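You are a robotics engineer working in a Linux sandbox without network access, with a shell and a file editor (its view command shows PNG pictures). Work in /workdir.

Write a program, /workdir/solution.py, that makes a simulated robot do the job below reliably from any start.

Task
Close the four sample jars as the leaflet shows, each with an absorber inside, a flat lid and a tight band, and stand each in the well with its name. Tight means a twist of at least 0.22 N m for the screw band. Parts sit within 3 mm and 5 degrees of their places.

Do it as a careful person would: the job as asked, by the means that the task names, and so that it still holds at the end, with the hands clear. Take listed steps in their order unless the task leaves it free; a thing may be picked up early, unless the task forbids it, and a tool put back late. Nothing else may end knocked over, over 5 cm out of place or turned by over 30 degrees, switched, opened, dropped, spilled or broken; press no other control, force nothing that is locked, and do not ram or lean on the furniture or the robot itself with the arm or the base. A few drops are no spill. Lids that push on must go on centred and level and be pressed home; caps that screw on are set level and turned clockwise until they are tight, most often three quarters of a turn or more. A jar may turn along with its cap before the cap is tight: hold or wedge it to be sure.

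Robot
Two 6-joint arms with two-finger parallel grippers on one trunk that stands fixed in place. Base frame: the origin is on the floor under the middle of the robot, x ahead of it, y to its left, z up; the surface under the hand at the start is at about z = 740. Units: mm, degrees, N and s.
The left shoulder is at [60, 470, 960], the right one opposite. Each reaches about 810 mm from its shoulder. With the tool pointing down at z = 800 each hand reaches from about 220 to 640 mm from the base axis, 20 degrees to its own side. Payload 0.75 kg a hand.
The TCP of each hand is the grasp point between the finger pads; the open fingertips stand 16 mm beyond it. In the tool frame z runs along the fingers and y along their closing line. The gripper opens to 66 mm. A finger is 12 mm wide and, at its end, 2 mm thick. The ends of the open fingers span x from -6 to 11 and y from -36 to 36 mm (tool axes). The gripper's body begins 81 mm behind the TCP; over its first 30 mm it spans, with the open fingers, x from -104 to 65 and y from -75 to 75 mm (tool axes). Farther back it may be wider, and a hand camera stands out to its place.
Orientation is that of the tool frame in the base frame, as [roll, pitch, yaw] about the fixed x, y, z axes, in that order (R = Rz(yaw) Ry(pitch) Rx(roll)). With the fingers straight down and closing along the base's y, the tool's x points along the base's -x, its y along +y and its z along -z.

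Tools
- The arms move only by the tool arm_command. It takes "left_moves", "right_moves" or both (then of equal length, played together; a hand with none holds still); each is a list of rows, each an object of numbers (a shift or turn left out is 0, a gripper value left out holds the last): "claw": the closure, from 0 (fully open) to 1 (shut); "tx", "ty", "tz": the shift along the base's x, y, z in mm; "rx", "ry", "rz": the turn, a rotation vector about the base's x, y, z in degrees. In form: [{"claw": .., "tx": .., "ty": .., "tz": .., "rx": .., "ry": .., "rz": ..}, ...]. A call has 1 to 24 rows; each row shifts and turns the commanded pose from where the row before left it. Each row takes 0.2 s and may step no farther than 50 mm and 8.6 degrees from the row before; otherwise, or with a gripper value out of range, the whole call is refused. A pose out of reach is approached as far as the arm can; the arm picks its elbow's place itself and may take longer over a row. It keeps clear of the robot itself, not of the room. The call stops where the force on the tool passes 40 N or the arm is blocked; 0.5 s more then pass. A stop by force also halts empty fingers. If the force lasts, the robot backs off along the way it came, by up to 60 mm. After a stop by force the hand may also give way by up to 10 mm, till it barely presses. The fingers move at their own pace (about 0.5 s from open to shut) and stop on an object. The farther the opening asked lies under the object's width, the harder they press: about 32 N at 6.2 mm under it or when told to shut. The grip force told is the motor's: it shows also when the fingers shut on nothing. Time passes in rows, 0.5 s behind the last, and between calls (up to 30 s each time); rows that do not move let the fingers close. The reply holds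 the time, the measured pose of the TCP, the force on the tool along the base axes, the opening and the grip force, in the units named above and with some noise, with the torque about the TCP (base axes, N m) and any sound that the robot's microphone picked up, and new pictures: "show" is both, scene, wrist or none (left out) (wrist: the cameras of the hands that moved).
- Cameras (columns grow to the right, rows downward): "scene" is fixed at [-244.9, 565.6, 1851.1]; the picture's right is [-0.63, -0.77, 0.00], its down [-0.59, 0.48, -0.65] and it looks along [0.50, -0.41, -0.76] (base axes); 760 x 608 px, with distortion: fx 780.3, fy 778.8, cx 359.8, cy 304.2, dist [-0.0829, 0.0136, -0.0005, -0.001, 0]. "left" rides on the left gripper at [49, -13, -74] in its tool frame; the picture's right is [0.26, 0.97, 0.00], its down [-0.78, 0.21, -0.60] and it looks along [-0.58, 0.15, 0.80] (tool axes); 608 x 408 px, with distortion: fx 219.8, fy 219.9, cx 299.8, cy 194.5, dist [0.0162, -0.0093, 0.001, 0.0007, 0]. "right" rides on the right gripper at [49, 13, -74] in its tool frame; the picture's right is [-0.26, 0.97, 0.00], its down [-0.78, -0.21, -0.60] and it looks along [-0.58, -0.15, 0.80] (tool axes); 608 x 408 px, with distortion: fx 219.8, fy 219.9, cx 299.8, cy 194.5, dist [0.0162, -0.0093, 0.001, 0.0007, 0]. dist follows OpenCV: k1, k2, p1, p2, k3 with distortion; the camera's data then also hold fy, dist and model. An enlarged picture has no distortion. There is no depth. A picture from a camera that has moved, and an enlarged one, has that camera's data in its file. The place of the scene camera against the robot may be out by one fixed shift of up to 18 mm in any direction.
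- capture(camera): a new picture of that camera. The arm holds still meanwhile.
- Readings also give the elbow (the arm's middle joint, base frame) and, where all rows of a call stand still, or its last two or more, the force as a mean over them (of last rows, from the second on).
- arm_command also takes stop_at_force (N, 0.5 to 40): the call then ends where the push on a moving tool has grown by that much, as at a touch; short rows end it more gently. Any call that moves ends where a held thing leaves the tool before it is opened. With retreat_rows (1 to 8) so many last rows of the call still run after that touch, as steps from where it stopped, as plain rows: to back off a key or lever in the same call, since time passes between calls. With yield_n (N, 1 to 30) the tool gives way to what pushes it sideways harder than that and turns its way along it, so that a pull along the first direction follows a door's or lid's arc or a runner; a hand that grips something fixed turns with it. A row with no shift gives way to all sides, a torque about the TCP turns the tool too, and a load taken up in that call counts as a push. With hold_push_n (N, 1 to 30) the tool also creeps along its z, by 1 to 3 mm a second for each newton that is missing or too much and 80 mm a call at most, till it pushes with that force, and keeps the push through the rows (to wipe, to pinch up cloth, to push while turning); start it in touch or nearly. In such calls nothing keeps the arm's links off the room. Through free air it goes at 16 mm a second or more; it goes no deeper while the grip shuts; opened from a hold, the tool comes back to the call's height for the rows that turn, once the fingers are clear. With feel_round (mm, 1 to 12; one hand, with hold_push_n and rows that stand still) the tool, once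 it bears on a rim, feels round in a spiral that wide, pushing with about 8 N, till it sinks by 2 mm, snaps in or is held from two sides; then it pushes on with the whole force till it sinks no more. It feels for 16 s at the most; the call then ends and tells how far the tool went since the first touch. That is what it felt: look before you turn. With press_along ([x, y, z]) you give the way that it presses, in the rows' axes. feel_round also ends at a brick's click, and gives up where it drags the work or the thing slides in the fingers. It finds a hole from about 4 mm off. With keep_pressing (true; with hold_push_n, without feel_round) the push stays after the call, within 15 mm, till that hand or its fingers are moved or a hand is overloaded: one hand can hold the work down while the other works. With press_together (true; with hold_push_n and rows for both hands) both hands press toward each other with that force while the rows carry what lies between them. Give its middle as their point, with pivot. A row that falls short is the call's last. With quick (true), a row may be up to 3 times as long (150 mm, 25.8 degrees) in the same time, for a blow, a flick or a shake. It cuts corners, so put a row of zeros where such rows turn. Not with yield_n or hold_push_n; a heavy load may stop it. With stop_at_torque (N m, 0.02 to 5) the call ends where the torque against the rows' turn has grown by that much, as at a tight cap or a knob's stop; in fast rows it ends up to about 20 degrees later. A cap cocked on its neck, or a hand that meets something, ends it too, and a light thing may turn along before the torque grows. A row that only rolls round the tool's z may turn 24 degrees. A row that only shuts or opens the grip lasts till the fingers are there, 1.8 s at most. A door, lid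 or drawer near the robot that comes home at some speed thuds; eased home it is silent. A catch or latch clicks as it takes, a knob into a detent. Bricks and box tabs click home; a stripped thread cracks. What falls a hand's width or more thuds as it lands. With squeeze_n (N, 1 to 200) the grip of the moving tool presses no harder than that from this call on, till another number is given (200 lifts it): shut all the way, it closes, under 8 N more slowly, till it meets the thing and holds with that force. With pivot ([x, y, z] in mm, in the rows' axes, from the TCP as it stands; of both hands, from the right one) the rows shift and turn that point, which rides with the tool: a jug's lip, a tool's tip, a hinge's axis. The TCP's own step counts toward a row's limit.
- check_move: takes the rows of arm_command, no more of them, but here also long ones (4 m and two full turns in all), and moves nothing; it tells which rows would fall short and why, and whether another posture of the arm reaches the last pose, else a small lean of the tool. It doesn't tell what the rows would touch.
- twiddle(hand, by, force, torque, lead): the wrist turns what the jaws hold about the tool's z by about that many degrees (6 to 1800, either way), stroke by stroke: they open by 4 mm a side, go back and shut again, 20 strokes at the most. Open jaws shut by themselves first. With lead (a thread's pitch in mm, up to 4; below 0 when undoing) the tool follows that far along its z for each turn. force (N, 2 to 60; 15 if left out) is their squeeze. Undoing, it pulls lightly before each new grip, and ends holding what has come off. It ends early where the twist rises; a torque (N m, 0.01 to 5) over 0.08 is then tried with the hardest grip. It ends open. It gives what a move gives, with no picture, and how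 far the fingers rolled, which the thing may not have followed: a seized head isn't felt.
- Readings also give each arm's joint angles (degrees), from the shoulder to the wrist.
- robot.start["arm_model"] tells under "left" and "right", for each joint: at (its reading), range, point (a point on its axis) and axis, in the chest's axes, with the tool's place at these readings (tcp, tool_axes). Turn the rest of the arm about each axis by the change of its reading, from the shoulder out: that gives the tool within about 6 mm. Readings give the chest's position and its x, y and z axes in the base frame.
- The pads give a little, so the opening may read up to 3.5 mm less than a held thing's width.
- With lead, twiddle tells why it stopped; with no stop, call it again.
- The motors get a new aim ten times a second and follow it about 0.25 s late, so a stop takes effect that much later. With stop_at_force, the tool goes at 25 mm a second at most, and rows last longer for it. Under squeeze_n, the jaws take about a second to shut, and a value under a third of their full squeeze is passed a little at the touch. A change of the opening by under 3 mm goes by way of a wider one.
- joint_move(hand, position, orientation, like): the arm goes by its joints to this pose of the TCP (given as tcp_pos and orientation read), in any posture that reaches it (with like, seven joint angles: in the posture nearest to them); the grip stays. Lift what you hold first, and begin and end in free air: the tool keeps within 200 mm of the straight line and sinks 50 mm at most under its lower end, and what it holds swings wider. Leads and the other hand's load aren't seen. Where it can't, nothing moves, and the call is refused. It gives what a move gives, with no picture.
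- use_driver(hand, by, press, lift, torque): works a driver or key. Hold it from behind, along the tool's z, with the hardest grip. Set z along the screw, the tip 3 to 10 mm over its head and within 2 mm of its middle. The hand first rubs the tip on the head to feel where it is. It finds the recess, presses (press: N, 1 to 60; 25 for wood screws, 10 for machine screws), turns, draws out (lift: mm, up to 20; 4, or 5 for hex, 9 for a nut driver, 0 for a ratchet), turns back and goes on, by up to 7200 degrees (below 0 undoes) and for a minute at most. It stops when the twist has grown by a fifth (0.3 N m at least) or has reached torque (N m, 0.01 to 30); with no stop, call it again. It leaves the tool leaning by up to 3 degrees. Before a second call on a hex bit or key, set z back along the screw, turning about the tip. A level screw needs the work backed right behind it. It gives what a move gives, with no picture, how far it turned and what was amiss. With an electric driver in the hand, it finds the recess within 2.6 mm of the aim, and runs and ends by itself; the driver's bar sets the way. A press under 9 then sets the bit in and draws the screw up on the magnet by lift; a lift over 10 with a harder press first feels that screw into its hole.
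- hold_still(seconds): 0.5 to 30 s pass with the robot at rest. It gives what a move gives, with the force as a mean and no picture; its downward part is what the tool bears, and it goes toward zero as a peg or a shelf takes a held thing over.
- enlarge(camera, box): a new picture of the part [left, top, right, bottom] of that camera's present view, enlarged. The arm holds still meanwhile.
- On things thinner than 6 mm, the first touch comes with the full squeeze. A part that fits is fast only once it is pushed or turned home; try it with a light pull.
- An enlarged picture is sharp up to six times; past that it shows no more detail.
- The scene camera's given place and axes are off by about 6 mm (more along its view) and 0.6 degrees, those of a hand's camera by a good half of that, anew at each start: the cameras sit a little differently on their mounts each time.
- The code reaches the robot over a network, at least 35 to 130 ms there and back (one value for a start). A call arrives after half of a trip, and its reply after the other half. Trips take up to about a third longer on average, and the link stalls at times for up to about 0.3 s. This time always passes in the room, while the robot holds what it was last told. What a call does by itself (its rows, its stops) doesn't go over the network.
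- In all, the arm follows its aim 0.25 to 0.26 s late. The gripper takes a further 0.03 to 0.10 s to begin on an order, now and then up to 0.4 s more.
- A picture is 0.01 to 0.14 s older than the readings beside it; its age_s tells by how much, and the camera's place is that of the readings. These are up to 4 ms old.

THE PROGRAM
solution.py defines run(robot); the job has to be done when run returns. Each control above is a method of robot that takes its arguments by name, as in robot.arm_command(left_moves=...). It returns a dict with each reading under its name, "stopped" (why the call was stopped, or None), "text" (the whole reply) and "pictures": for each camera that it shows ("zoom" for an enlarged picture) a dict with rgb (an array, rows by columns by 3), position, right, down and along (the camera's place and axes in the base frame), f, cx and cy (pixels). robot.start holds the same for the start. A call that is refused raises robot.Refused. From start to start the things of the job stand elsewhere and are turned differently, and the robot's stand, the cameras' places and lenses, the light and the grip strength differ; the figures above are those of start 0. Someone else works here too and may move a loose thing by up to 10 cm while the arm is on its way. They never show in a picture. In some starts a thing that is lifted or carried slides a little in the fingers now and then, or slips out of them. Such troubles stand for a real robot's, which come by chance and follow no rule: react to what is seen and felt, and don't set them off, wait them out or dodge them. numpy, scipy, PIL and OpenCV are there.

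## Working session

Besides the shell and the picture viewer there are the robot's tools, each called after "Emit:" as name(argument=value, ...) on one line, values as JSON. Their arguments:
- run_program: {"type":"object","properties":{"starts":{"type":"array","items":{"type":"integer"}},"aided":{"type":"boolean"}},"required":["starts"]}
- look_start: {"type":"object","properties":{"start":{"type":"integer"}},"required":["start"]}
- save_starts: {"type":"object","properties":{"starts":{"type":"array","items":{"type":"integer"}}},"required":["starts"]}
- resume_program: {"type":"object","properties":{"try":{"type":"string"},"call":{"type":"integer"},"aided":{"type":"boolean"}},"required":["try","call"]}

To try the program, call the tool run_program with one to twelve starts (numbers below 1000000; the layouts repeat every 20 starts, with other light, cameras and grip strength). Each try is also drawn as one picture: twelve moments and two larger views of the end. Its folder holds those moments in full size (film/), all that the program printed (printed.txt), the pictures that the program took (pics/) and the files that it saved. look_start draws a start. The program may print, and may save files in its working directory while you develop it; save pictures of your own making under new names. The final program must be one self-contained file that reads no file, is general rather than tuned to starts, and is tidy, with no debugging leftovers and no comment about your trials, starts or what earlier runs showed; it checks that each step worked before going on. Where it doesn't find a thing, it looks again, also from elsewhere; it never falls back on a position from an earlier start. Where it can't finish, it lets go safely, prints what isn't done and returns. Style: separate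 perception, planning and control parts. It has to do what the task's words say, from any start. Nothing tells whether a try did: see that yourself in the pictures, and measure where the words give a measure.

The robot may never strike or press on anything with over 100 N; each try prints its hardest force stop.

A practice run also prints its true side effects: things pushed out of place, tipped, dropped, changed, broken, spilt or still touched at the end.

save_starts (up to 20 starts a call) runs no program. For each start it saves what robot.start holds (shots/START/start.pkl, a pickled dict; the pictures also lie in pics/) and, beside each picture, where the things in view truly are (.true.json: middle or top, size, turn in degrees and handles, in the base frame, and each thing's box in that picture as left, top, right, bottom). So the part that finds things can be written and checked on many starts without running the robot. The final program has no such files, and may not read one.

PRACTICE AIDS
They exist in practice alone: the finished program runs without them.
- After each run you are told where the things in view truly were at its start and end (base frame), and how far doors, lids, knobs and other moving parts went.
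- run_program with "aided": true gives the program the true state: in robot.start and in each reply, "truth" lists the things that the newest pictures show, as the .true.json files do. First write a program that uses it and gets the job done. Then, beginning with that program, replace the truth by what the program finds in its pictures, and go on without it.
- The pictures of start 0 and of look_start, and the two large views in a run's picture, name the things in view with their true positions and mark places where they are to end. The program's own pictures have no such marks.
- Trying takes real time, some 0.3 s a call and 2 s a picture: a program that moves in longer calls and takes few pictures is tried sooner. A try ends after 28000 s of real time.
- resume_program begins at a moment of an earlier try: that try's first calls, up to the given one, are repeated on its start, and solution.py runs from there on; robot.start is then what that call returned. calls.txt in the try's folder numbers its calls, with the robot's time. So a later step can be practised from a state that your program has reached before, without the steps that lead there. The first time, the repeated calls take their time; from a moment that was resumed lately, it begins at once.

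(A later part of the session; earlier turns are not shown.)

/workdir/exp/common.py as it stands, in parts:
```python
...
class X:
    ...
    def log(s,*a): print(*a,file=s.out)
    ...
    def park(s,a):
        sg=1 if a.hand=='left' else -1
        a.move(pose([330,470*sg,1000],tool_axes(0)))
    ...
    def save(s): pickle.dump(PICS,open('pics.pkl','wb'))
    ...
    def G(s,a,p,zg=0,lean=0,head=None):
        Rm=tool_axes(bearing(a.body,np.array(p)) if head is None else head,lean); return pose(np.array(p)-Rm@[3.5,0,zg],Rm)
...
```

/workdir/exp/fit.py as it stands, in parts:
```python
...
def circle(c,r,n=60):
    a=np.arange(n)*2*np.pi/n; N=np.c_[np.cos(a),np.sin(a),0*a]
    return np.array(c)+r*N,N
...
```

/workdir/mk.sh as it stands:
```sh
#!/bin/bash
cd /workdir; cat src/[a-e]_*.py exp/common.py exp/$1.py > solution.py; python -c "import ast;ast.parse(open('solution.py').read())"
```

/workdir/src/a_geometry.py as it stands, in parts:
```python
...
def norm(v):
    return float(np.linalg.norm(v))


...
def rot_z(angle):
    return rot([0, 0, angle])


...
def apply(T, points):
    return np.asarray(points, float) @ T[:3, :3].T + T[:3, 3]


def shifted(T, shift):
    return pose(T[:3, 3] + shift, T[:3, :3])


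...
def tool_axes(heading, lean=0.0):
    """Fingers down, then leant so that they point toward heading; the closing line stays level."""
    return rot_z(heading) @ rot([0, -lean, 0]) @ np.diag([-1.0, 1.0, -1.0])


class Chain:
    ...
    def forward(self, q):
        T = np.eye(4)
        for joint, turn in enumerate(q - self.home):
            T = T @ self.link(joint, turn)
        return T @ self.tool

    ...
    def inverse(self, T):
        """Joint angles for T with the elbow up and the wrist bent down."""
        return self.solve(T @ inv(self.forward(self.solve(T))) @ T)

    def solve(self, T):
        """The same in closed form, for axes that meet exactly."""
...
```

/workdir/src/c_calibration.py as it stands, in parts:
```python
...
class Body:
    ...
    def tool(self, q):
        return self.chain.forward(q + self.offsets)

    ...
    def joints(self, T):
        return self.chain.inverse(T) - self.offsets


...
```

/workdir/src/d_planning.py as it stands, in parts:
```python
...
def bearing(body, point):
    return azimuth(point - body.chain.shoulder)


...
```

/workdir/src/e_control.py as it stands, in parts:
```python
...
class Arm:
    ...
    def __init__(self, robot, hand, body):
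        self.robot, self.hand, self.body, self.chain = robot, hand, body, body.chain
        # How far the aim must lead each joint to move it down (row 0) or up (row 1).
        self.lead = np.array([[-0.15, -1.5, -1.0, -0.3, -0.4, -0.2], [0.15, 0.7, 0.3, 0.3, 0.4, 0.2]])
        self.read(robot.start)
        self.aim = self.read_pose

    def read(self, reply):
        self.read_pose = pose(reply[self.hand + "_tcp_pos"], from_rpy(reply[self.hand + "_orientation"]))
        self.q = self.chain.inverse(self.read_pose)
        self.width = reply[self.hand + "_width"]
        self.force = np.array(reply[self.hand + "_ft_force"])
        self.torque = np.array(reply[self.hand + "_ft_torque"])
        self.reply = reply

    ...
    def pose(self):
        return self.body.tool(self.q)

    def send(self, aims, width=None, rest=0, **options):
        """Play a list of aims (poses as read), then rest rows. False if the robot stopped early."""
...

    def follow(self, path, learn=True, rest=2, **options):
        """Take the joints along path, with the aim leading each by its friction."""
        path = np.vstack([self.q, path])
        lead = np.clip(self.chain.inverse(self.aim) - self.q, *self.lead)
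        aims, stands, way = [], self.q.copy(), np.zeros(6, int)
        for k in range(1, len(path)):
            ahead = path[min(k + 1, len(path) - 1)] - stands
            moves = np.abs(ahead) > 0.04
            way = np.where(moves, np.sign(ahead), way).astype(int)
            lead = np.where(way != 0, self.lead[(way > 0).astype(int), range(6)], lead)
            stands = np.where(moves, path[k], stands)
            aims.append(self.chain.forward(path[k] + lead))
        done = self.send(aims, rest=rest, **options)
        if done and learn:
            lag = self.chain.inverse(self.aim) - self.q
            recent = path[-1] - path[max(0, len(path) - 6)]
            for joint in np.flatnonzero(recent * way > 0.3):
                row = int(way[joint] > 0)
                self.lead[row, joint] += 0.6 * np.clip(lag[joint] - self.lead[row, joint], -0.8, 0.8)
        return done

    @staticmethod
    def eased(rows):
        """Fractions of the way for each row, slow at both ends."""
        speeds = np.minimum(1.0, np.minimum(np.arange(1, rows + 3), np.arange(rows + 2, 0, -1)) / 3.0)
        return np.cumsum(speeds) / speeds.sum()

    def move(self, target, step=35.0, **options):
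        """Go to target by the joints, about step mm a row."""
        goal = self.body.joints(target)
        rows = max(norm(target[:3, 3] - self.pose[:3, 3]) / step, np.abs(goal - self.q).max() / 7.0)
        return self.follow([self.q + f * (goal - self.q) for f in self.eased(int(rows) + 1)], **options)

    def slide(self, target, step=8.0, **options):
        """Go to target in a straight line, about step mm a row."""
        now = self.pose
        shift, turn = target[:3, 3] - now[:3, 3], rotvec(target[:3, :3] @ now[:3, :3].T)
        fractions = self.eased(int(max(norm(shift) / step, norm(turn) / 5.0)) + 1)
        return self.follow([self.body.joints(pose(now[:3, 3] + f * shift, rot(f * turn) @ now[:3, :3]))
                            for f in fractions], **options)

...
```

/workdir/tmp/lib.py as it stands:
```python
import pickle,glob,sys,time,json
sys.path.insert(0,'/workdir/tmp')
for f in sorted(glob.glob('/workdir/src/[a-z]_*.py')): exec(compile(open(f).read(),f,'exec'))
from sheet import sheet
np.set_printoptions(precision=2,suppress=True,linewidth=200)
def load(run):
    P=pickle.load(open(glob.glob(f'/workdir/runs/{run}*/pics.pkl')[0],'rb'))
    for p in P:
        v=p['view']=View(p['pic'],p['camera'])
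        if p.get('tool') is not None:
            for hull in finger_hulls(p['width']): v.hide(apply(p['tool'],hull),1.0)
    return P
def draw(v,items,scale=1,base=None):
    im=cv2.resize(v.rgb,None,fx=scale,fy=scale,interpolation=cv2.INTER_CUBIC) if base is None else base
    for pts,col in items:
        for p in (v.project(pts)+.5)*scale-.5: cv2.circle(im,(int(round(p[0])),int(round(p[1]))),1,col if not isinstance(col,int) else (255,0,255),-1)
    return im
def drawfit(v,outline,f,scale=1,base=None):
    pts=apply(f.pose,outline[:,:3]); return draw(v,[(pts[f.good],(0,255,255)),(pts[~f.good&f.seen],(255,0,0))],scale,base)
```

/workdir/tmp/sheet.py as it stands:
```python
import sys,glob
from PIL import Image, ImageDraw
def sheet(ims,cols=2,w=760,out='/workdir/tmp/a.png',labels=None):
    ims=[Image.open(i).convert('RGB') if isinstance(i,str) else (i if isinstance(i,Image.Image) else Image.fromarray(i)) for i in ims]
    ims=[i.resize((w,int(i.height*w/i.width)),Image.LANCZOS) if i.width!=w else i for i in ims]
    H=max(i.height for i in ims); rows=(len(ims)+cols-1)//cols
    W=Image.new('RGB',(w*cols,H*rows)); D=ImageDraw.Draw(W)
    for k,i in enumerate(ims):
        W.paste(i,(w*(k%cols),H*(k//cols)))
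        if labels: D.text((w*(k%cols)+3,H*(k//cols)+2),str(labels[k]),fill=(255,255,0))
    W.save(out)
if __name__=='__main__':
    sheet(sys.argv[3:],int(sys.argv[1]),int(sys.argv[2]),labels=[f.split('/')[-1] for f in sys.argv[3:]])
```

Emit:
run_program(starts=[1], aided=true)

```text
start 1: the program ran to its end; ended at 398 s after 132 calls; force stops 0; side effects: sj jar1 is still touched; sj band2 is still touched; picture: runs/011_start1/film.png
truly, at the start (base frame, mm): jar holder middle [411.0, 80.0, 753.0], turned 70.0 degrees; tomato jar middle [601.0, 176.0, 769.0], turned 54.0 degrees; small absorber sachet middle [592.0, 474.0, 760.0], turned -86.0 degrees; flat lid middle [514.0, -170.0, 766.0], turned -88.0 degrees; spinach jar middle [422.0, 321.0, 784.0], turned -116.0 degrees; small absorber sachet middle [596.0, 418.0, 760.0], turned -86.0 degrees; flat lid middle [603.0, -166.0, 766.0], turned -88.0 degrees; small absorber sachet middle [600.0, 362.0, 760.0], turned -86.0 degrees; flat lid middle [606.0, -255.0, 766.0], turned -88.0 degrees; beet jar middle [474.0, 520.0, 778.0], turned 27.0 degrees; small absorber sachet middle [604.0, 306.0, 760.0], turned -86.0 degrees; flat lid middle [610.0, -344.0, 766.0], turned -88.0 degrees; screw band middle [536.0, -300.0, 762.0], turned 95.0 degrees; screw band middle [595.0, -425.0, 747.0], turned 131.0 degrees; screw band middle [389.0, -173.0, 762.0], turned -165.0 degrees; screw band middle [309.0, -337.0, 747.0], turned 83.0 degrees
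truly, at the end (base frame, mm): jar holder middle [410.0, 80.0, 753.0], turned 70.0 degrees; tomato jar middle [601.0, 176.0, 769.0], turned 54.0 degrees; small absorber sachet middle [592.0, 474.0, 760.0], turned -86.0 degrees; flat lid middle [341.0, 463.0, 1027.0], turned -73.0 degrees; spinach jar middle [339.0, 466.0, 999.0], turned -147.0 degrees; small absorber sachet middle [596.0, 419.0, 760.0], turned -86.0 degrees; flat lid middle [606.0, -165.0, 766.0], turned -89.0 degrees; pumpkin jar middle [315.0, 340.0, 769.0], turned -98.0 degrees; flat lid middle [609.0, -254.0, 766.0], turned -89.0 degrees; beet jar middle [474.0, 520.0, 778.0], turned 27.0 degrees; flat lid middle [611.0, -343.0, 766.0], turned -89.0 degrees; screw band middle [538.0, -298.0, 762.0], turned 95.0 degrees; screw band middle [595.0, -425.0, 747.0], turned 131.0 degrees; screw band middle [335.0, 494.0, 1013.0], turned -150.0 degrees; screw band middle [309.0, -337.0, 747.0], turned 83.0 degrees; jar board middle [499.0, 383.0, 747.0], turned -86.0 degrees
```

```bash
cd /workdir && d=$(ls -d runs/* | tail -1); tail -n +17 $d/o.txt; python tmp/sheet.py 5 380 $(ls $d/pics/*.png | tail -n +18)
```

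```text
well [352.33  55.9  766.  ]
  TRUTH [('spinach jar', [492.0, 333.0, 784.0], -118.0, 0, [755.0, 813.0])]
  TRUTH [('spinach jar', [492.0, 333.0, 784.0], -118.0, 0, [755.0, 813.0])]
fit spinach [496.09 336.44 787.01] 0.6111111111111112
  TRUTH [('spinach jar', [492.0, 333.0, 784.0], -118.0, 0, [755.0, 813.0])]
  TRUTH [('spinach jar', [492.0, 333.0, 784.0], -118.0, 0, [755.0, 813.0])]
  TRUTH [('spinach jar', [492.0, 333.0, 784.0], -118.0, 0, [755.0, 813.0])]
at jar t 92.4 p [498.96 335.65 798.35] F [ 1.7 -0.6  4.4] M [0.02 0.24 0.03] w 66.0 gf 0.1  
   err [-0.47  0.23 -0.65]
grip t 93.4 p [499.06 335.76 798.05] F [-4.9  1.3  6.3] M [-0.14 -0.4  -0.01] w 54.5 gf 26.7  
lifted t 95.8 p [498.13 336.21 852.55] F [-1.5  0.8 -9.7] M [-0.07 -0.39 -0.01] w 54.5 gf 26.7  
over well t 104.6 p [354.09  53.91 814.5 ] F [-3.7  8.7  4.9] M [ 0.35  0.18 -0.08] w 54.5 gf 27.3  
   err [-0.27  0.87  0.5 ]
  TRUTH [('spinach jar', [346.0, 56.0, 794.0], -156.0, 1, [764.0, 823.0])]
in 8 t 106.6 p [353.86  53.29 804.43] F [-9.6 12.5  2.4] M [ 0.27  0.05 -0.04] w 54.5 gf 27.0  
in 16 t 108.3 p [353.51  53.72 799.55] F [-1.3  0.7 11.2] M [0.29 0.3  0.01] w 54.5 gf 26.8  
in 22 t 110.1 p [354.52  52.76 799.84] F [-9.6 11.9 16. ] M [0.29 0.84 0.03] w 54.5 gf 26.8  
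open t 111.0 p [354.15  56.55 787.86] F [-11.   15.6   2.9] M [0.04 0.15 0.02] w 66.0 gf 0.1  
  TRUTH [('spinach jar', [346.0, 55.0, 779.0], -156.0, 0, [750.0, 808.0])]
at sachet t 124.3 p [598.76 369.   774.2 ] F [-3.7  0.6  6.7] M [0.14 0.35 0.  ] w 40.1 gf 0.0  
   err [-3.17  1.92 -6.25]
grip t 126.0 p [599.6  366.85 774.23] F [-2.1  1.1  5.5] M [-0.16  0.01  0.01] w 24.5 gf 7.8  
sachet over t 138.6 p [354.6   51.37 819.36] F [ 2.9 -4.3  5.1] M [ 0.33  0.2  -0.06] w 24.6 gf 8.1  
   err [-0.3  -0.9  -0.29]
  TRUTH [('small absorber sachet', [347.0, 53.0, 804.0], -146.0, 60, [790.0, 817.0])]
open t 139.6 p [354.9   51.67 818.97] F [ 3.5 -4.9  5.2] M [ 0.32  0.25 -0.04] w 33.2 gf 0.0  
  TRUTH [('small absorber sachet', [350.0, 49.0, 787.0], -151.0, 0, [784.0, 790.0])]
  TRUTH [('flat lid', [514.0, -170.0, 766.0], -88.0, 0, [764.0, 768.0])]
fit lid [ 519.96 -168.89  768.27] 1.0
at lid t 155.9 p [ 518.44 -169.78  779.67] F [-14.6  -9.8   4.5] M [-0.13  0.32  0.  ] w 66.0 gf 0.0  
   err [-2.81 -1.74  0.96]
grip t 157.4 p [ 519.16 -167.51  779.81] F [-10.   -5.8   4.2] M [-0.15  0.06 -0.04] w 50.8 gf 10.0  
over jar t 168.4 p [352.97  57.33 826.  ] F [-12.3 -21.6   4.2] M [-0.04  0.1   0.03] w 50.8 gf 10.6  
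   err [-0.11  0.09 -0.44]
  TRUTH [('flat lid', [347.0, 55.0, 814.0], -60.0, 0, [811.0, 816.0])]
in 4 t 170.0 p [352.63  57.82 825.55] F [11.8 23.6  1.1] M [-0.39  0.27  0.08] w 50.8 gf 10.3  
in 7 t 171.8 p [352.86  58.91 825.59] F [ 1.3  2.8 10.5] M [-0.34  0.48  0.04] w 50.8 gf 11.0  
in 10 t 173.7 p [353.08  59.3  825.5 ] F [-1.2 -0.5 18.6] M [-0.09  0.48  0.1 ] w 50.8 gf 10.6  
  TRUTH [('flat lid', [347.0, 58.0, 813.0], -60.0, 1, [811.0, 816.0])]
open t 174.7 p [353.41  56.76 811.68] F [1.6 4.3 5. ] M [-0.33  0.25 -0.01] w 65.9 gf 0.1  
  TRUTH [('flat lid', [346.0, 54.0, 807.0], -68.0, 0, [805.0, 809.0])]
  TRUTH [('screw band', [389.0, -173.0, 762.0], -165.0, 0, [755.0, 768.0])]
fit band [ 394.45 -171.55  768.7 ] 0.8777777777777778
at band t 186.0 p [ 394.61 -170.05  774.01] F [-3.6 -0.4 18.9] M [-0.82  0.13 -0.34] w 65.8 gf 0.2  
   err [-1.38  0.14  1.82]
grip t 187.6 p [ 397.03 -171.1   774.22] F [ 0.1  0.5 18.4] M [-0.61  0.24 -0.19] w 57.7 gf 15.6  
over jar t 198.2 p [350.61  58.23 827.96] F [4.6 9.5 6.7] M [-0.4   0.11  0.  ] w 57.7 gf 15.9  
   err [-2.72  0.53 -3.52]
  TRUTH [('screw band', [347.0, 60.0, 816.0], -147.0, 0, [809.0, 823.0])]
in 4 t 199.8 p [352.49  57.81 827.83] F [-13.6 -21.5   1.5] M [ 0.38 -0.1  -0.01] w 57.7 gf 15.8  
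in 8 t 201.6 p [354.72  60.47 827.56] F [-13.3 -22.2   6.3] M [-0.17  0.24  0.03] w 57.7 gf 16.0  
in 12 t 203.6 p [354.71  60.   823.22] F [-2.4 -3.9  8.2] M [ 0.19 -0.27 -0.03] w 57.6 gf 14.9  
in 16 t 205.5 p [354.07  58.71 820.63] F [ -5.4 -10.   10. ] M [ 0.46 -0.01  0.03] w 57.6 gf 15.6  
  TRUTH [('screw band', [351.0, 62.0, 810.0], -156.0, 34, [782.0, 838.0])]
open t 206.6 p [352.35  54.31 807.38] F [1.8 2.5 3.1] M [ 0.37 -0.1   0.07] w 65.9 gf 0.0  
  TRUTH [('screw band', [352.0, 64.0, 809.0], -157.0, 41, [778.0, 840.0])]
at band t 223.8 p [354.32  53.08 818.75] F [ 1.8 -2.   7.6] M [0.32 0.21 0.04] w 66.0 gf 0.0  
   err [-0.03  0.04  1.75]
> twiddle {'hand': 'left', 'by': 270, 'force': 20, 'torque': 0.3, 'lead': 3} | fingers rolled: 173.0 | strokes: 5 | stopped: the arm has no room for the strokes
twiddle t 282.5 p [356.06  53.5  798.31] F [-0.8 -0.3  7.4] M [0.11 0.02 0.14] w 54.7 gf 18.1 the arm has no room for the strokes 
  TRUTH [('screw band', [330.0, 32.0, 796.0], -11.0, 71, [755.0, 836.0])]
  TRUTH [('spinach jar', [346.0, 56.0, 779.0], 11.0, 0, [750.0, 808.0])]
> twiddle {'hand': 'left', 'by': 270, 'force': 20, 'torque': 0.3, 'lead': 3} | fingers rolled: 3.0 | strokes: 3 | stopped: the arm has no room for the strokes
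twiddle t 333.8 p [356.67  51.37 791.85] F [ 4.2 -8.   7.3] M [0.3  0.21 0.17] w 55.0 gf 16.3 the arm has no room for the strokes 
  TRUTH [('screw band', [328.0, 31.0, 796.0], -19.0, 79, [754.0, 837.0])]
  TRUTH [('spinach jar', [347.0, 54.0, 779.0], 10.0, 0, [750.0, 808.0])]
> twiddle {'hand': 'left', 'by': 270, 'force': 20, 'torque': 0.3, 'lead': 3} | fingers rolled: 3.0 | strokes: 3 | stopped: the arm has no room for the strokes
twiddle t 384.8 p [357.19  50.38 790.54] F [-0.9  0.3  5.7] M [0.   0.03 0.09] w 54.7 gf 16.6 the arm has no room for the strokes 
  TRUTH [('screw band', [340.0, 26.0, 795.0], 19.0, 69, [755.0, 836.0])]
  TRUTH [('spinach jar', [345.0, 54.0, 779.0], 6.0, 0, [750.0, 808.0])]
```

View /workdir/tmp/a.png

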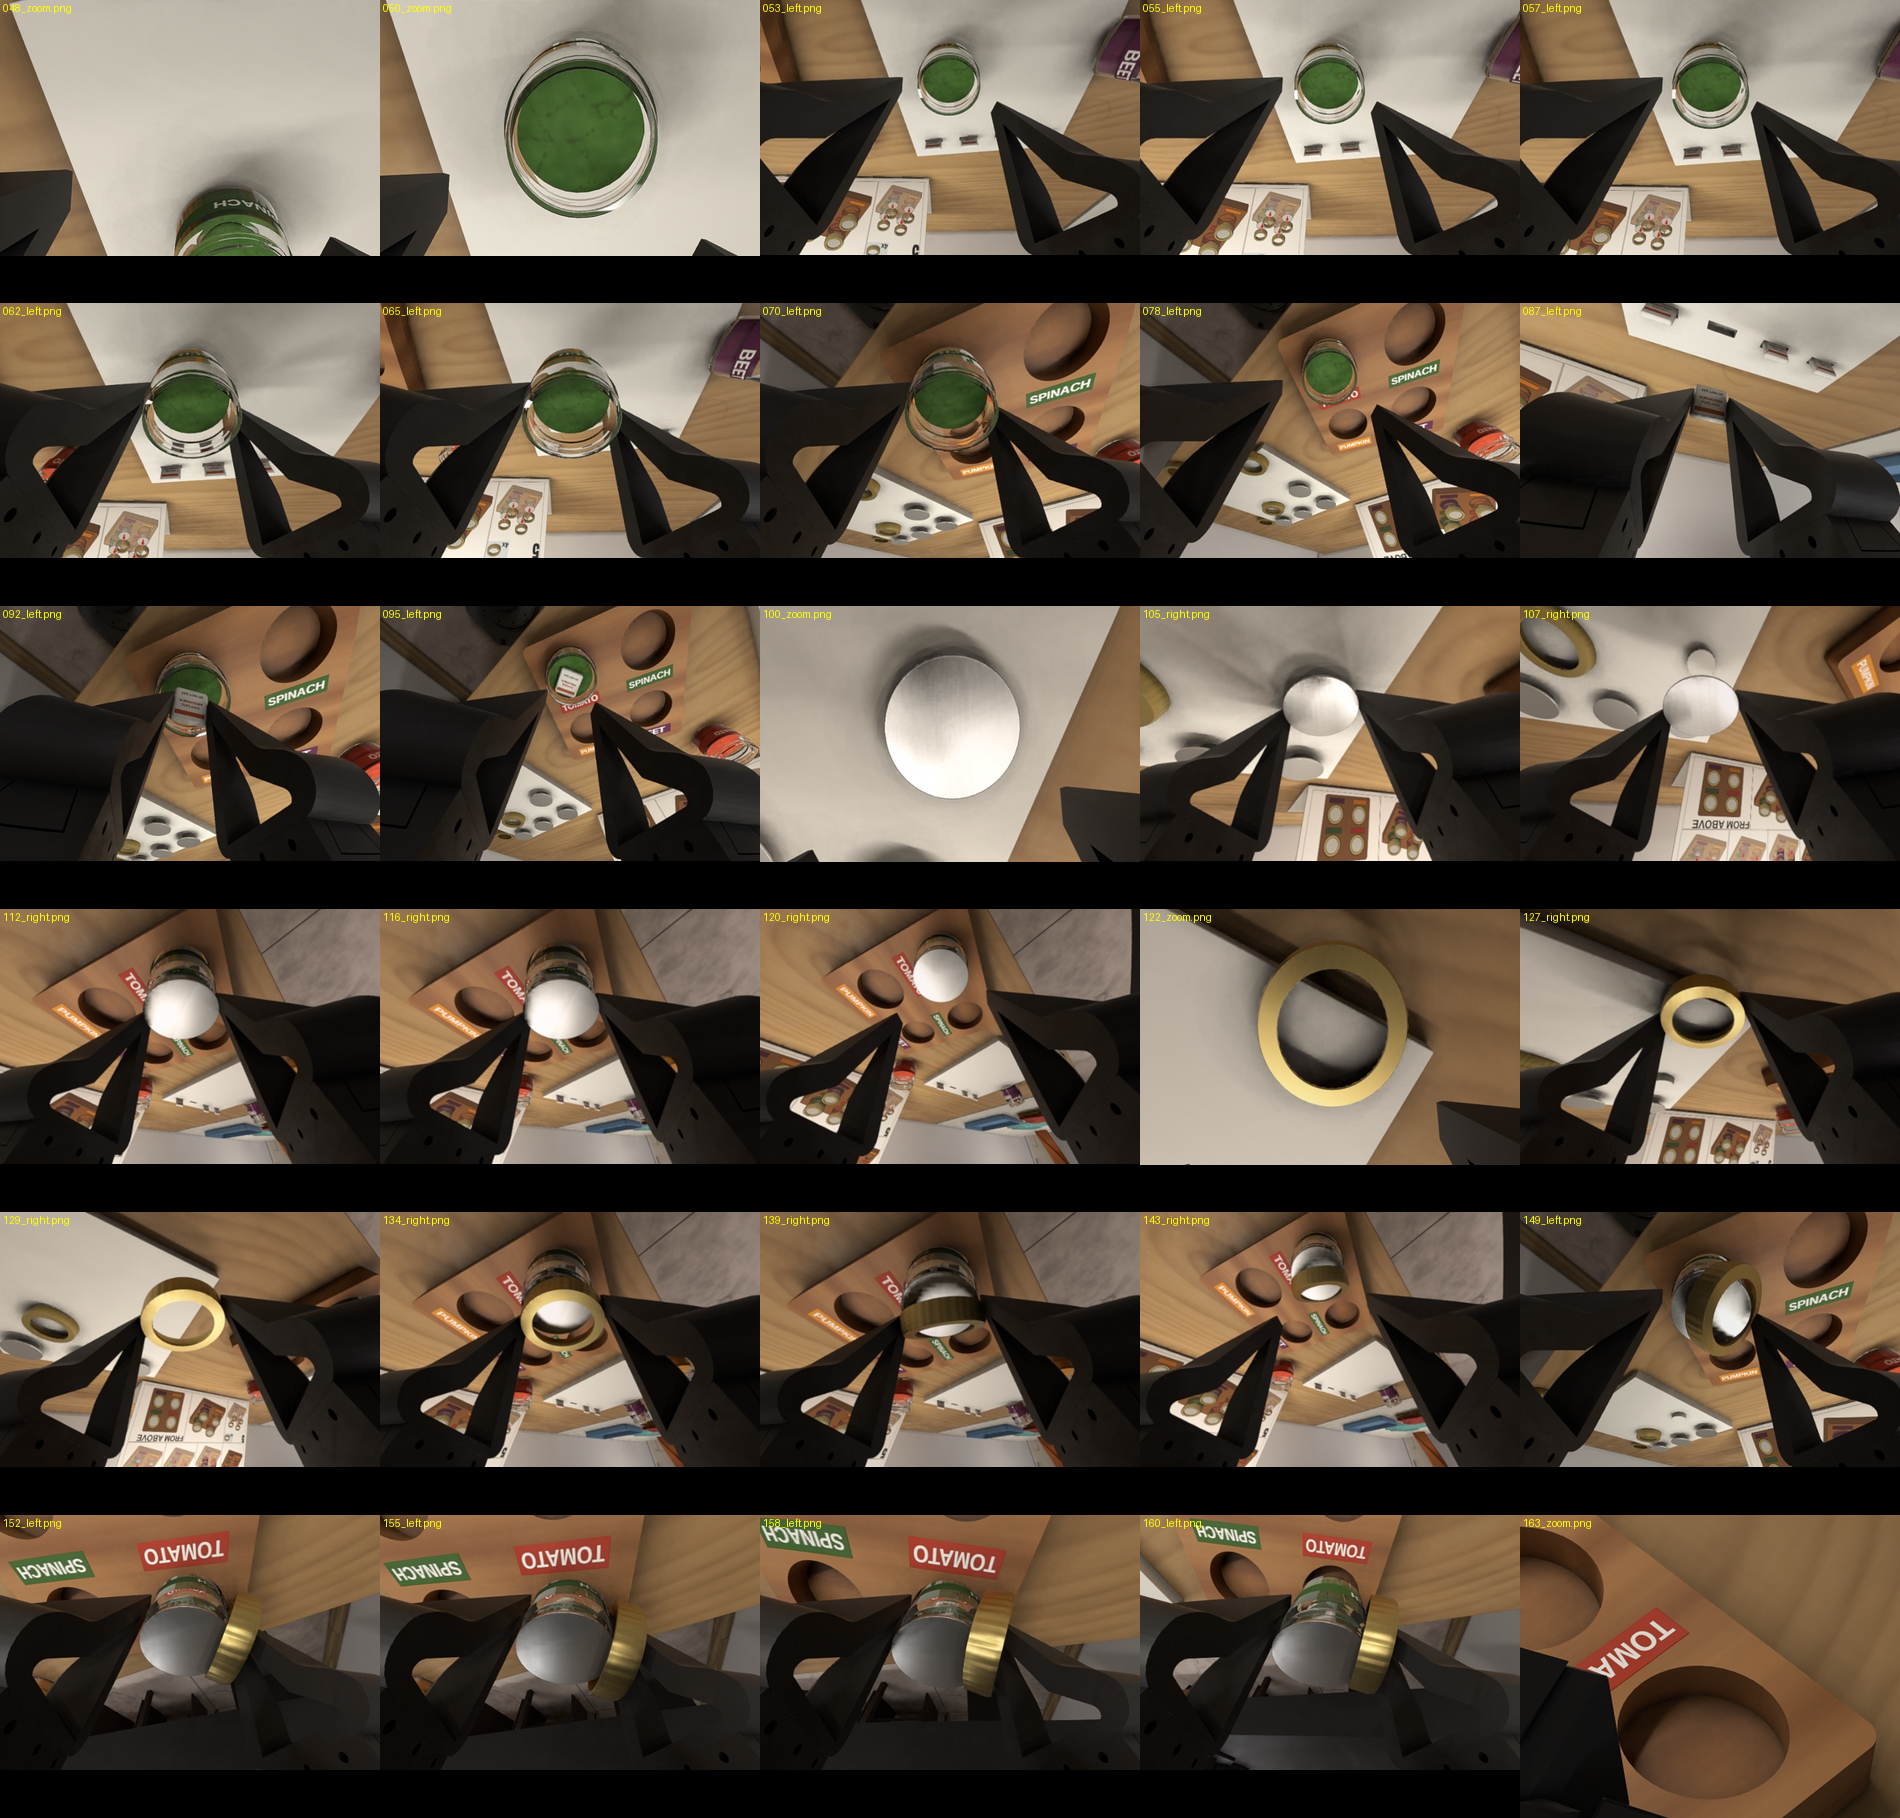

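```bash
cd /workdir && cat > exp/e9.py <<'E'
def run(robot):
    x=X(robot); a=x.arms['right']; x.park(x.arms['left']); rec=[]
    for P,lean in(((400,0,880),10),((400,-300,880),0)):
        a.move(x.G(a,P,0,lean)); qa=a.chain.inverse(a.aim); st=np.array([0.03,0.12,0.09,0.06,0.06,0.04])
        for sg in [1]*25+[-1]*30+[1]*25:
            qa=qa+sg*st; a.send([a.chain.forward(qa)]); rec.append(np.r_[qa,a.q,a.reply['t']])
        for k in range(4):
            a.read(robot.hold_still(seconds=1+3*k)); rec.append(np.r_[qa,a.q,a.reply['t']])
    np.save('rec.npy',np.array(rec))
E
./mk.sh e9; cat > tmp/plot.py <<'E'
import numpy as np, cv2
def plot(series,w=600,h=400,title=''):
    im=np.full((h,w,3),255,np.uint8); allp=np.vstack([np.c_[s[0],s[1]] for s in series]); lo,hi=allp.min(0),allp.max(0); hi=np.where(hi-lo<1e-9,lo+1,hi)
    cols=[(200,0,0),(0,130,0),(0,0,220),(200,120,0),(150,0,150),(0,150,150)]
    for k,s in enumerate(series):
        p=(np.c_[s[0],s[1]]-lo)/(hi-lo); p=np.c_[30+p[:,0]*(w-60),h-30-p[:,1]*(h-60)].astype(np.int32)
        cv2.polylines(im,[p],False,cols[k%6],1,cv2.LINE_AA)
        for q in p: cv2.circle(im,tuple(map(int,q)),2,cols[k%6],-1)
    cv2.putText(im,f'{title} x {lo[0]:.2f}..{hi[0]:.2f} y {lo[1]:.2f}..{hi[1]:.2f}',(5,18),0,.5,(0,0,0),1,cv2.LINE_AA); return im
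E
```

```text
(no output)
```

Emit:
run_program(starts=[1])

```text
start 1: the program ran to its end; ended at 180 s after 171 calls; force stops 0; side effects: none; picture: runs/012_start1/film.png
truly, at the start (base frame, mm): jar holder middle [411.0, 80.0, 753.0], turned 70.0 degrees; tomato jar middle [601.0, 176.0, 769.0], turned 54.0 degrees; small absorber sachet middle [592.0, 474.0, 760.0], turned -86.0 degrees; flat lid middle [514.0, -170.0, 766.0], turned -88.0 degrees; spinach jar middle [422.0, 321.0, 784.0], turned -116.0 degrees; small absorber sachet middle [596.0, 418.0, 760.0], turned -86.0 degrees; flat lid middle [603.0, -166.0, 766.0], turned -88.0 degrees; small absorber sachet middle [600.0, 362.0, 760.0], turned -86.0 degrees; flat lid middle [606.0, -255.0, 766.0], turned -88.0 degrees; beet jar middle [474.0, 520.0, 778.0], turned 27.0 degrees; small absorber sachet middle [604.0, 306.0, 760.0], turned -86.0 degrees; flat lid middle [610.0, -344.0, 766.0], turned -88.0 degrees; screw band middle [536.0, -300.0, 762.0], turned 95.0 degrees; screw band middle [595.0, -425.0, 747.0], turned 131.0 degrees; screw band middle [389.0, -173.0, 762.0], turned -165.0 degrees; screw band middle [309.0, -337.0, 747.0], turned 83.0 degrees
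truly, at the end (base frame, mm): jar holder middle [411.0, 80.0, 753.0], turned 70.0 degrees; tomato jar middle [601.0, 176.0, 769.0], turned 54.0 degrees; small absorber sachet middle [592.0, 474.0, 760.0], turned -86.0 degrees; flat lid middle [514.0, -170.0, 766.0], turned -88.0 degrees; spinach jar middle [422.0, 321.0, 784.0], turned -116.0 degrees; small absorber sachet middle [596.0, 418.0, 760.0], turned -86.0 degrees; flat lid middle [603.0, -166.0, 766.0], turned -88.0 degrees; pumpkin jar middle [315.0, 340.0, 769.0], turned -98.0 degrees; small absorber sachet middle [600.0, 362.0, 760.0], turned -86.0 degrees; flat lid middle [606.0, -255.0, 766.0], turned -88.0 degrees; beet jar middle [474.0, 520.0, 778.0], turned 27.0 degrees; flat lid middle [610.0, -344.0, 766.0], turned -88.0 degrees; screw band middle [536.0, -300.0, 762.0], turned 95.0 degrees; screw band middle [595.0, -425.0, 747.0], turned 131.0 degrees; screw band middle [389.0, -173.0, 762.0], turned -165.0 degrees; screw band middle [309.0, -337.0, 747.0], turned 83.0 degrees
```

```bash
cd /workdir/tmp && python - <<'E'
from lib import *
from plot import plot
r=np.load(sorted(glob.glob('/workdir/runs/*/rec.npy'))[-1]); ims=[]
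for j in range(6):
    ims.append(plot([(p[:,j]-p[0,j],p[:,6+j]-p[0,j]) for p in (r[:84],r[84:])],title=f'q{j+1}',w=500,h=360))
sheet(ims,3,500); print(r[78:84,6:]-r[78,6:])
E
```

```text
[[ 0.    0.    0.    0.    0.    0.    0.  ]
 [ 0.    0.04 -0.06  0.11 -0.08 -0.04  0.8 ]
 [ 0.02  0.07 -0.08  0.11  0.11 -0.02  2.3 ]
 [ 0.04  0.16 -0.23  0.1   0.17  0.01  6.9 ]
 [ 0.07  0.37 -0.35  0.1   0.27  0.05 14.4 ]
 [ 0.11  0.51 -0.39  0.1   0.28  0.08 24.9 ]]
```

View /workdir/tmp/a.png

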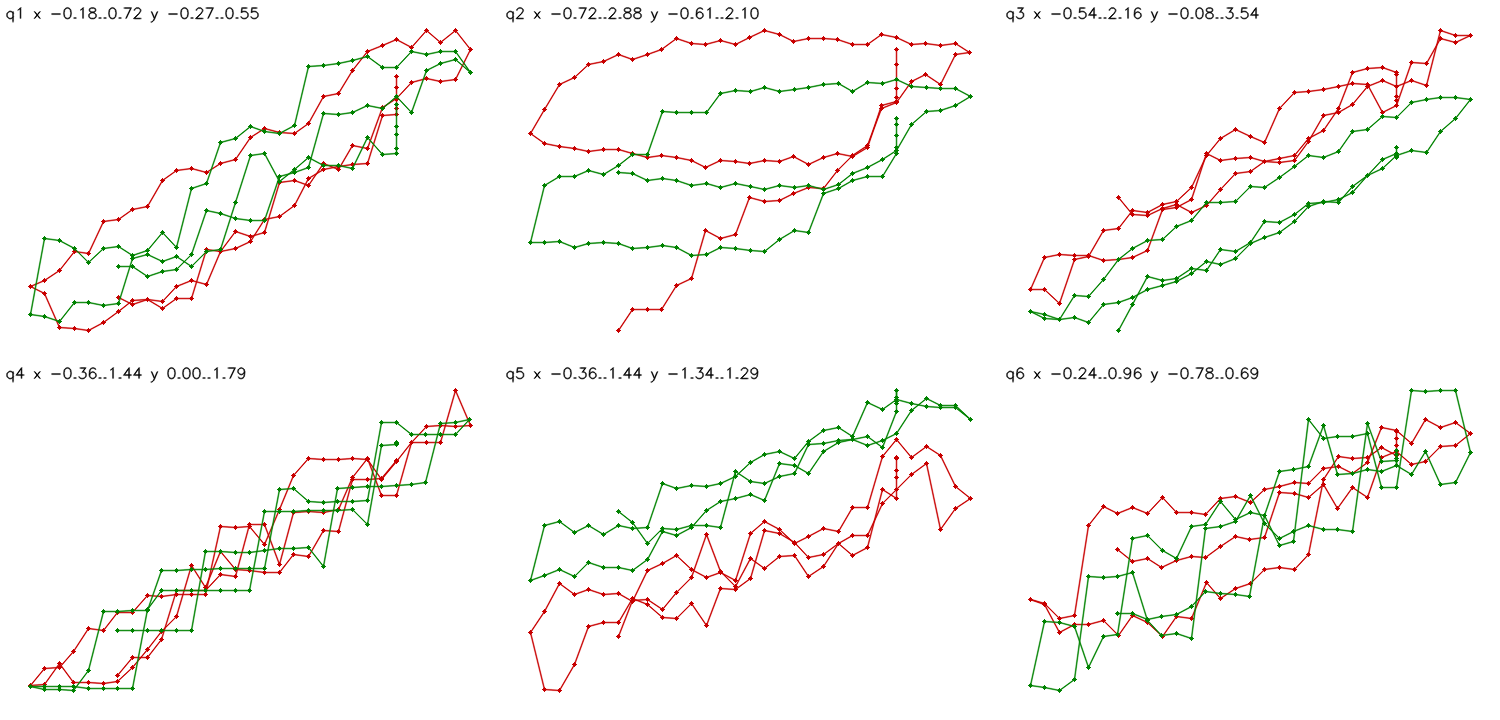

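```bash
cd /workdir && cat > exp/e10.py <<'E'
def run(robot):
    x=X(robot); a=x.arms['right']; x.park(x.arms['left']); rng=np.random.default_rng(0)
    band=np.array([0.15,1.1,0.3,0.25,0.3,0.2])
    for P,lean in(((400,60,880),15),((450,-200,880),0)):
        T=x.G(a,P,0,lean); a.move(T); A=a.aim.copy(); Rb=rot_z(-bearing(a.body,np.array(P)))
        def stroke(B,rows,lift):
            q=a.chain.inverse(B); d=a.chain.inverse(shifted(B,[0,0,lift]))-q; d+=np.sign(d)*2*band*[0,1,1,0,1,0]; d+=[0.6,0,0,-1,0,0]
            a.send([a.chain.forward(q+f*d) for f in [0.5,1,1]+list(np.linspace(1,0,rows+1)[1:])],rest=1)
        def dither(B,n,amp):
            q=a.chain.inverse(B)
            a.send([a.chain.forward(q+(band+np.array([0.25,0.3,0.5,0.8,0.8,0])*amp)*s*f) for f,s in zip(np.linspace(1,0.3,n),[1,-1]*n) for _ in range(2)]+[B],rest=1)
        for name,fn in(('stroke3',lambda B:stroke(B,3,8)),('stroke8',lambda B:stroke(B,8,8)),('stroke5L',lambda B:stroke(B,5,20)),('dither',lambda B:dither(B,10,1))):
            E=[]
            for k in range(10):
                B=shifted(A,rng.uniform(-2,2,3)); fn(B); E.append(Rb@(a.read_pose[:3,3]-B[:3,3]))
            E=np.array(E); x.log(P,name,'mean',E.mean(0),'sd',E[1:].std(0),'max',np.abs(E[1:]-E[1:].mean(0)).max(0))
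            p=a.read_pose[:3,3].copy(); a.read(robot.hold_still(seconds=3)); x.log('    creep 3s',Rb@(a.read_pose[:3,3]-p))
    x.log(a.reply['right_tcp_pos'],a.reply['right_orientation'],a.reply['right_joint angles'])
E
./mk.sh e10
```

```text
(no output)
```

Emit:
run_program(starts=[1])

```text
start 1: the program ran to its end; ended at 283 s after 91 calls; force stops 0; side effects: none; picture: runs/013_start1/film.png
truly, at the start (base frame, mm): jar holder middle [411.0, 80.0, 753.0], turned 70.0 degrees; tomato jar middle [601.0, 176.0, 769.0], turned 54.0 degrees; small absorber sachet middle [592.0, 474.0, 760.0], turned -86.0 degrees; flat lid middle [514.0, -170.0, 766.0], turned -88.0 degrees; spinach jar middle [422.0, 321.0, 784.0], turned -116.0 degrees; small absorber sachet middle [596.0, 418.0, 760.0], turned -86.0 degrees; flat lid middle [603.0, -166.0, 766.0], turned -88.0 degrees; small absorber sachet middle [600.0, 362.0, 760.0], turned -86.0 degrees; flat lid middle [606.0, -255.0, 766.0], turned -88.0 degrees; beet jar middle [474.0, 520.0, 778.0], turned 27.0 degrees; small absorber sachet middle [604.0, 306.0, 760.0], turned -86.0 degrees; flat lid middle [610.0, -344.0, 766.0], turned -88.0 degrees; screw band middle [536.0, -300.0, 762.0], turned 95.0 degrees; screw band middle [595.0, -425.0, 747.0], turned 131.0 degrees; screw band middle [389.0, -173.0, 762.0], turned -165.0 degrees; screw band middle [309.0, -337.0, 747.0], turned 83.0 degrees
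truly, at the end (base frame, mm): jar holder middle [411.0, 80.0, 753.0], turned 70.0 degrees; tomato jar middle [601.0, 176.0, 769.0], turned 54.0 degrees; small absorber sachet middle [592.0, 474.0, 760.0], turned -86.0 degrees; flat lid middle [514.0, -170.0, 766.0], turned -88.0 degrees; spinach jar middle [422.0, 321.0, 784.0], turned -116.0 degrees; small absorber sachet middle [596.0, 418.0, 760.0], turned -86.0 degrees; flat lid middle [603.0, -166.0, 766.0], turned -88.0 degrees; pumpkin jar middle [315.0, 340.0, 769.0], turned -98.0 degrees; small absorber sachet middle [600.0, 362.0, 760.0], turned -86.0 degrees; flat lid middle [606.0, -255.0, 766.0], turned -88.0 degrees; beet jar middle [474.0, 520.0, 778.0], turned 27.0 degrees; flat lid middle [610.0, -344.0, 766.0], turned -88.0 degrees; screw band middle [536.0, -300.0, 762.0], turned 95.0 degrees; screw band middle [595.0, -425.0, 747.0], turned 131.0 degrees; screw band middle [389.0, -173.0, 762.0], turned -165.0 degrees; screw band middle [309.0, -337.0, 747.0], turned 83.0 degrees
```

```bash
cd /workdir && d=$(ls -d runs/* | tail -1); cat $d/o.txt
```

```text
(400, 60, 880) stroke3 mean [ -2.89   0.77 -15.79] sd [0.71 0.48 4.56] max [1.3  1.15 7.84]
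    creep 3s [-0.47 -0.19 -0.9 ]
(400, 60, 880) stroke8 mean [ -1.76   0.36 -11.02] sd [1.15 0.48 9.01] max [ 2.01  0.73 13.56]
    creep 3s [ 0.16 -0.25 -0.1 ]
(400, 60, 880) stroke5L mean [ -3.96  -0.   -24.83] sd [1.01 0.48 4.54] max [1.88 0.68 8.53]
    creep 3s [-0.06 -0.28  0.6 ]
(400, 60, 880) dither mean [ -3.32  -1.78 -17.33] sd [0.79 0.69 4.21] max [1.57 1.32 8.42]
    creep 3s [0.11 0.19 0.3 ]
(450, -200, 880) stroke3 mean [-0.22 -0.2   3.68] sd [0.56 0.52 0.91] max [1.16 0.8  1.69]
    creep 3s [-0.25 -0.19 -1.1 ]
(450, -200, 880) stroke8 mean [-0.01 -0.05  2.85] sd [0.31 0.78 1.12] max [0.47 1.23 2.18]
    creep 3s [-0.56 -0.1  -1.2 ]
(450, -200, 880) stroke5L mean [-0.05  0.43  2.99] sd [0.56 0.5  0.34] max [0.88 0.87 0.61]
    creep 3s [-0.45 -0.3  -1.3 ]
(450, -200, 880) dither mean [-2.18 -1.32 -8.16] sd [0.76 0.57 1.24] max [1.43 0.9  1.78]
    creep 3s [ 0.47 -0.2   0.7 ]
[454.3, -201.7, 886.6] [-179.6, 1.1, -145.3] [34.4, 28.2, 0.0, 83.4, -0.5, 67.3, -0.1]
```

```bash
cd /workdir && python - <<'E'
s=open('src/e_control.py').read()
a=s.index('    def follow('); b=s.index('    @staticmethod')
s=s[:a]+'''    def follow(self, path, learn=True, **options):
        """Take the joints along path, the aim leading each by its friction, and leave them at ease."""
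        path = np.vstack([self.q, path])
        ease = self.lead.mean(0)
        aims, stands, way = [], self.q.copy(), np.zeros(6, int)
        for k in range(1, len(path)):
            ahead = path[min(k + 1, len(path) - 1)] - stands
            moves = np.abs(ahead) > 0.04
            way = np.where(moves, np.sign(ahead), way).astype(int)
            lead = np.where(way != 0, self.lead[(way > 0).astype(int), range(6)], ease)
            stands = np.where(moves, path[k], stands)
            aims.append(self.chain.forward(path[k] + lead))
        done = self.send(aims + aims[-1:] * 2 + [self.chain.forward(path[-1] + ease)], **options)
        if done and learn:
            recent = path[-1] - path[max(0, len(path) - 4 if len(path) < 7 else len(path) - 6)]
            for joint in np.flatnonzero(recent * way > 0.3):
                self.lead[int(way[joint] > 0), joint] += 0.6 * np.clip(path[-1, joint] - self.q[joint], -0.8, 0.8)
        return done

    def trim(self, point, goal, within=0.5, tries=5):
        """Bring a point of the tool over goal with the two wrist joints, which stick the least."""
        for _ in range(tries):
            error = (goal - apply(self.pose, point))[:2]
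            if norm(error) < within:
                break
            wrist = np.eye(6)[3:5]
            slopes = [(apply(self.body.tool(self.q + w), point) - apply(self.pose, point))[:2] for w in wrist]
            change = np.linalg.solve(np.transpose(slopes), error)
            run_up = np.where(np.abs(change) * np.linalg.norm(slopes, axis=1) > 0.3, 1.0, 0.0)
            q = self.q + (change * run_up) @ wrist
            self.follow([q - f * run_up @ wrist for f in (1, 1, 1, 0.66, 0.33, 0)])
        return norm((goal - apply(self.pose, point))[:2])

'''+s[b:]
s=s.replace("[[-0.15, -1.5, -1.0, -0.3, -0.4, -0.2], [0.15, 0.7, 0.3, 0.3, 0.4, 0.2]]","[[-0.15, -2.2, -1.0, -0.3, -0.4, -0.2], [0.15, 0.4, 0.1, 0.3, 0.4, 0.2]]")
open('src/e_control.py','w').write(s)
E
cat > exp/e11.py <<'E'
def run(robot):
    x=X(robot); rng=np.random.default_rng(0); rec={}
    for h,sg in(('left',1),('right',-1)): x.park(x.arms[h])
    for h,sg in(('left',1),('right',-1)):
        a=x.arms[h]
        for i in range(10):
            az=-sg*rng.uniform(20,55); d=rng.uniform(400,650); lean=max(0,np.degrees(np.arcsin((d-575)/200)))
            T=pose(a.chain.shoulder+rot_z(az)@[d,0,-100],tool_axes(az,lean)); Rb=rot_z(-az)
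            def rep(tag,T):
                e=Rb@(a.pose[:3,3]-T[:3,3]); rec.setdefault(tag,[]).append(e); x.log(h,round(d),tag,e,a.q-a.body.joints(T))
            a.move(shifted(T,[0,0,70])); rep('move',shifted(T,[0,0,70]))
            a.slide(shifted(T,[0,0,30])); rep('d1',shifted(T,[0,0,30]))
            a.slide(shifted(T,[0,0,12]),step=5); rep('d2',shifted(T,[0,0,12]))
            a.slide(T,step=4); rep('d3',T)
            for k in range(3): a.trim(np.zeros(3),T[:3,3],0.4,1); rep(f'trim{k}',T)
            a.read(robot.hold_still(seconds=3)); rep('wait',T)
            a.slide(shifted(T,[0,0,-6]),step=4); rep('d4',shifted(T,[0,0,-6]))
            a.slide(shifted(T,[0,0,70]),step=15); rep('up',shifted(T,[0,0,70]))
        x.log(a.lead); x.park(a)
    for t,E in rec.items(): E=np.array(E); print(t,'mean',E.mean(0),'sd',E.std(0),'max',np.abs(E).max(0))
E
./mk.sh e11
```

```text
(no output)
```

Emit:
run_program(starts=[5])

```text
start 5: the program ran to its end; ended at 480 s after 187 calls; force stops 0; side effects: none; picture: runs/014_start5/film.png
truly, at the start (base frame, mm): jar holder middle [536.0, 60.0, 753.0], turned -82.0 degrees; tomato jar middle [324.0, 123.0, 769.0], turned 172.0 degrees; flat lid middle [486.0, -136.0, 766.0], turned -90.0 degrees; spinach jar middle [399.0, 238.0, 769.0], turned 176.0 degrees; small absorber sachet middle [581.0, 386.0, 760.0], turned -100.0 degrees; flat lid middle [575.0, -136.0, 766.0], turned -90.0 degrees; pumpkin jar middle [655.0, 409.0, 769.0], turned -81.0 degrees; small absorber sachet middle [571.0, 331.0, 760.0], turned -100.0 degrees; flat lid middle [575.0, -225.0, 766.0], turned -90.0 degrees; beet jar middle [365.0, 442.0, 784.0], turned 47.0 degrees; small absorber sachet middle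 [561.0, 276.0, 760.0], turned -100.0 degrees; flat lid middle [575.0, -314.0, 766.0], turned -90.0 degrees; screw band middle [394.0, -409.0, 747.0], turned -101.0 degrees; screw band middle [342.0, -16.0, 747.0], turned 148.0 degrees; screw band middle [309.0, -214.0, 747.0], turned -8.0 degrees; screw band middle [399.0, -114.0, 762.0], turned 42.0 degrees
truly, at the end (base frame, mm): jar holder middle [536.0, 60.0, 753.0], turned -82.0 degrees; tomato jar middle [324.0, 123.0, 769.0], turned 172.0 degrees; small absorber sachet middle [590.0, 441.0, 760.0], turned -100.0 degrees; flat lid middle [486.0, -136.0, 766.0], turned -90.0 degrees; spinach jar middle [399.0, 238.0, 769.0], turned 176.0 degrees; flat lid middle [575.0, -136.0, 766.0], turned -90.0 degrees; pumpkin jar middle [655.0, 409.0, 769.0], turned -81.0 degrees; small absorber sachet middle [571.0, 331.0, 760.0], turned -100.0 degrees; flat lid middle [575.0, -225.0, 766.0], turned -90.0 degrees; beet jar middle [365.0, 442.0, 784.0], turned 47.0 degrees; small absorber sachet middle [561.0, 276.0, 760.0], turned -100.0 degrees; flat lid middle [575.0, -314.0, 766.0], turned -90.0 degrees; screw band middle [394.0, -409.0, 747.0], turned -101.0 degrees; screw band middle [342.0, -16.0, 747.0], turned 148.0 degrees; screw band middle [309.0, -214.0, 747.0], turned -8.0 degrees; screw band middle [399.0, -114.0, 762.0], turned 42.0 degrees
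move mean [ 0.43 -0.34  1.03] sd [1.32 1.03 3.98] max [ 3.77  2.09 11.8 ]
d1 mean [-0.34  0.3  -1.58] sd [1.55 0.67 4.39] max [ 3.07  1.45 16.2 ]
d2 mean [-0.4   0.12 -1.24] sd [1.3  0.6  3.29] max [3.72 1.58 9.6 ]
d3 mean [-0.73  0.23 -1.44] sd [0.87 0.72 1.88] max [2.29 2.04 5.8 ]
trim0 mean [-0.13  0.18 -1.84] sd [0.62 0.73 2.41] max [1.75 2.04 7.2 ]
trim1 mean [-0.25  0.08 -1.95] sd [0.55 0.46 3.12] max [1.63 1.36 9.5 ]
trim2 mean [-0.07  0.17 -2.22] sd [0.83 0.3  3.96] max [ 2.18  0.67 12.5 ]
wait mean [ 0.13  0.11 -1.75] sd [0.91 0.32 4.14] max [ 2.17  0.65 12.5 ]
d4 mean [-0.82 -0.01 -0.55] sd [1.19 0.87 2.13] max [3.08 1.69 7.1 ]
up mean [ 0.27 -0.08 -0.48] sd [1.76 0.74 4.84] max [ 3.14  1.61 10.9 ]
```

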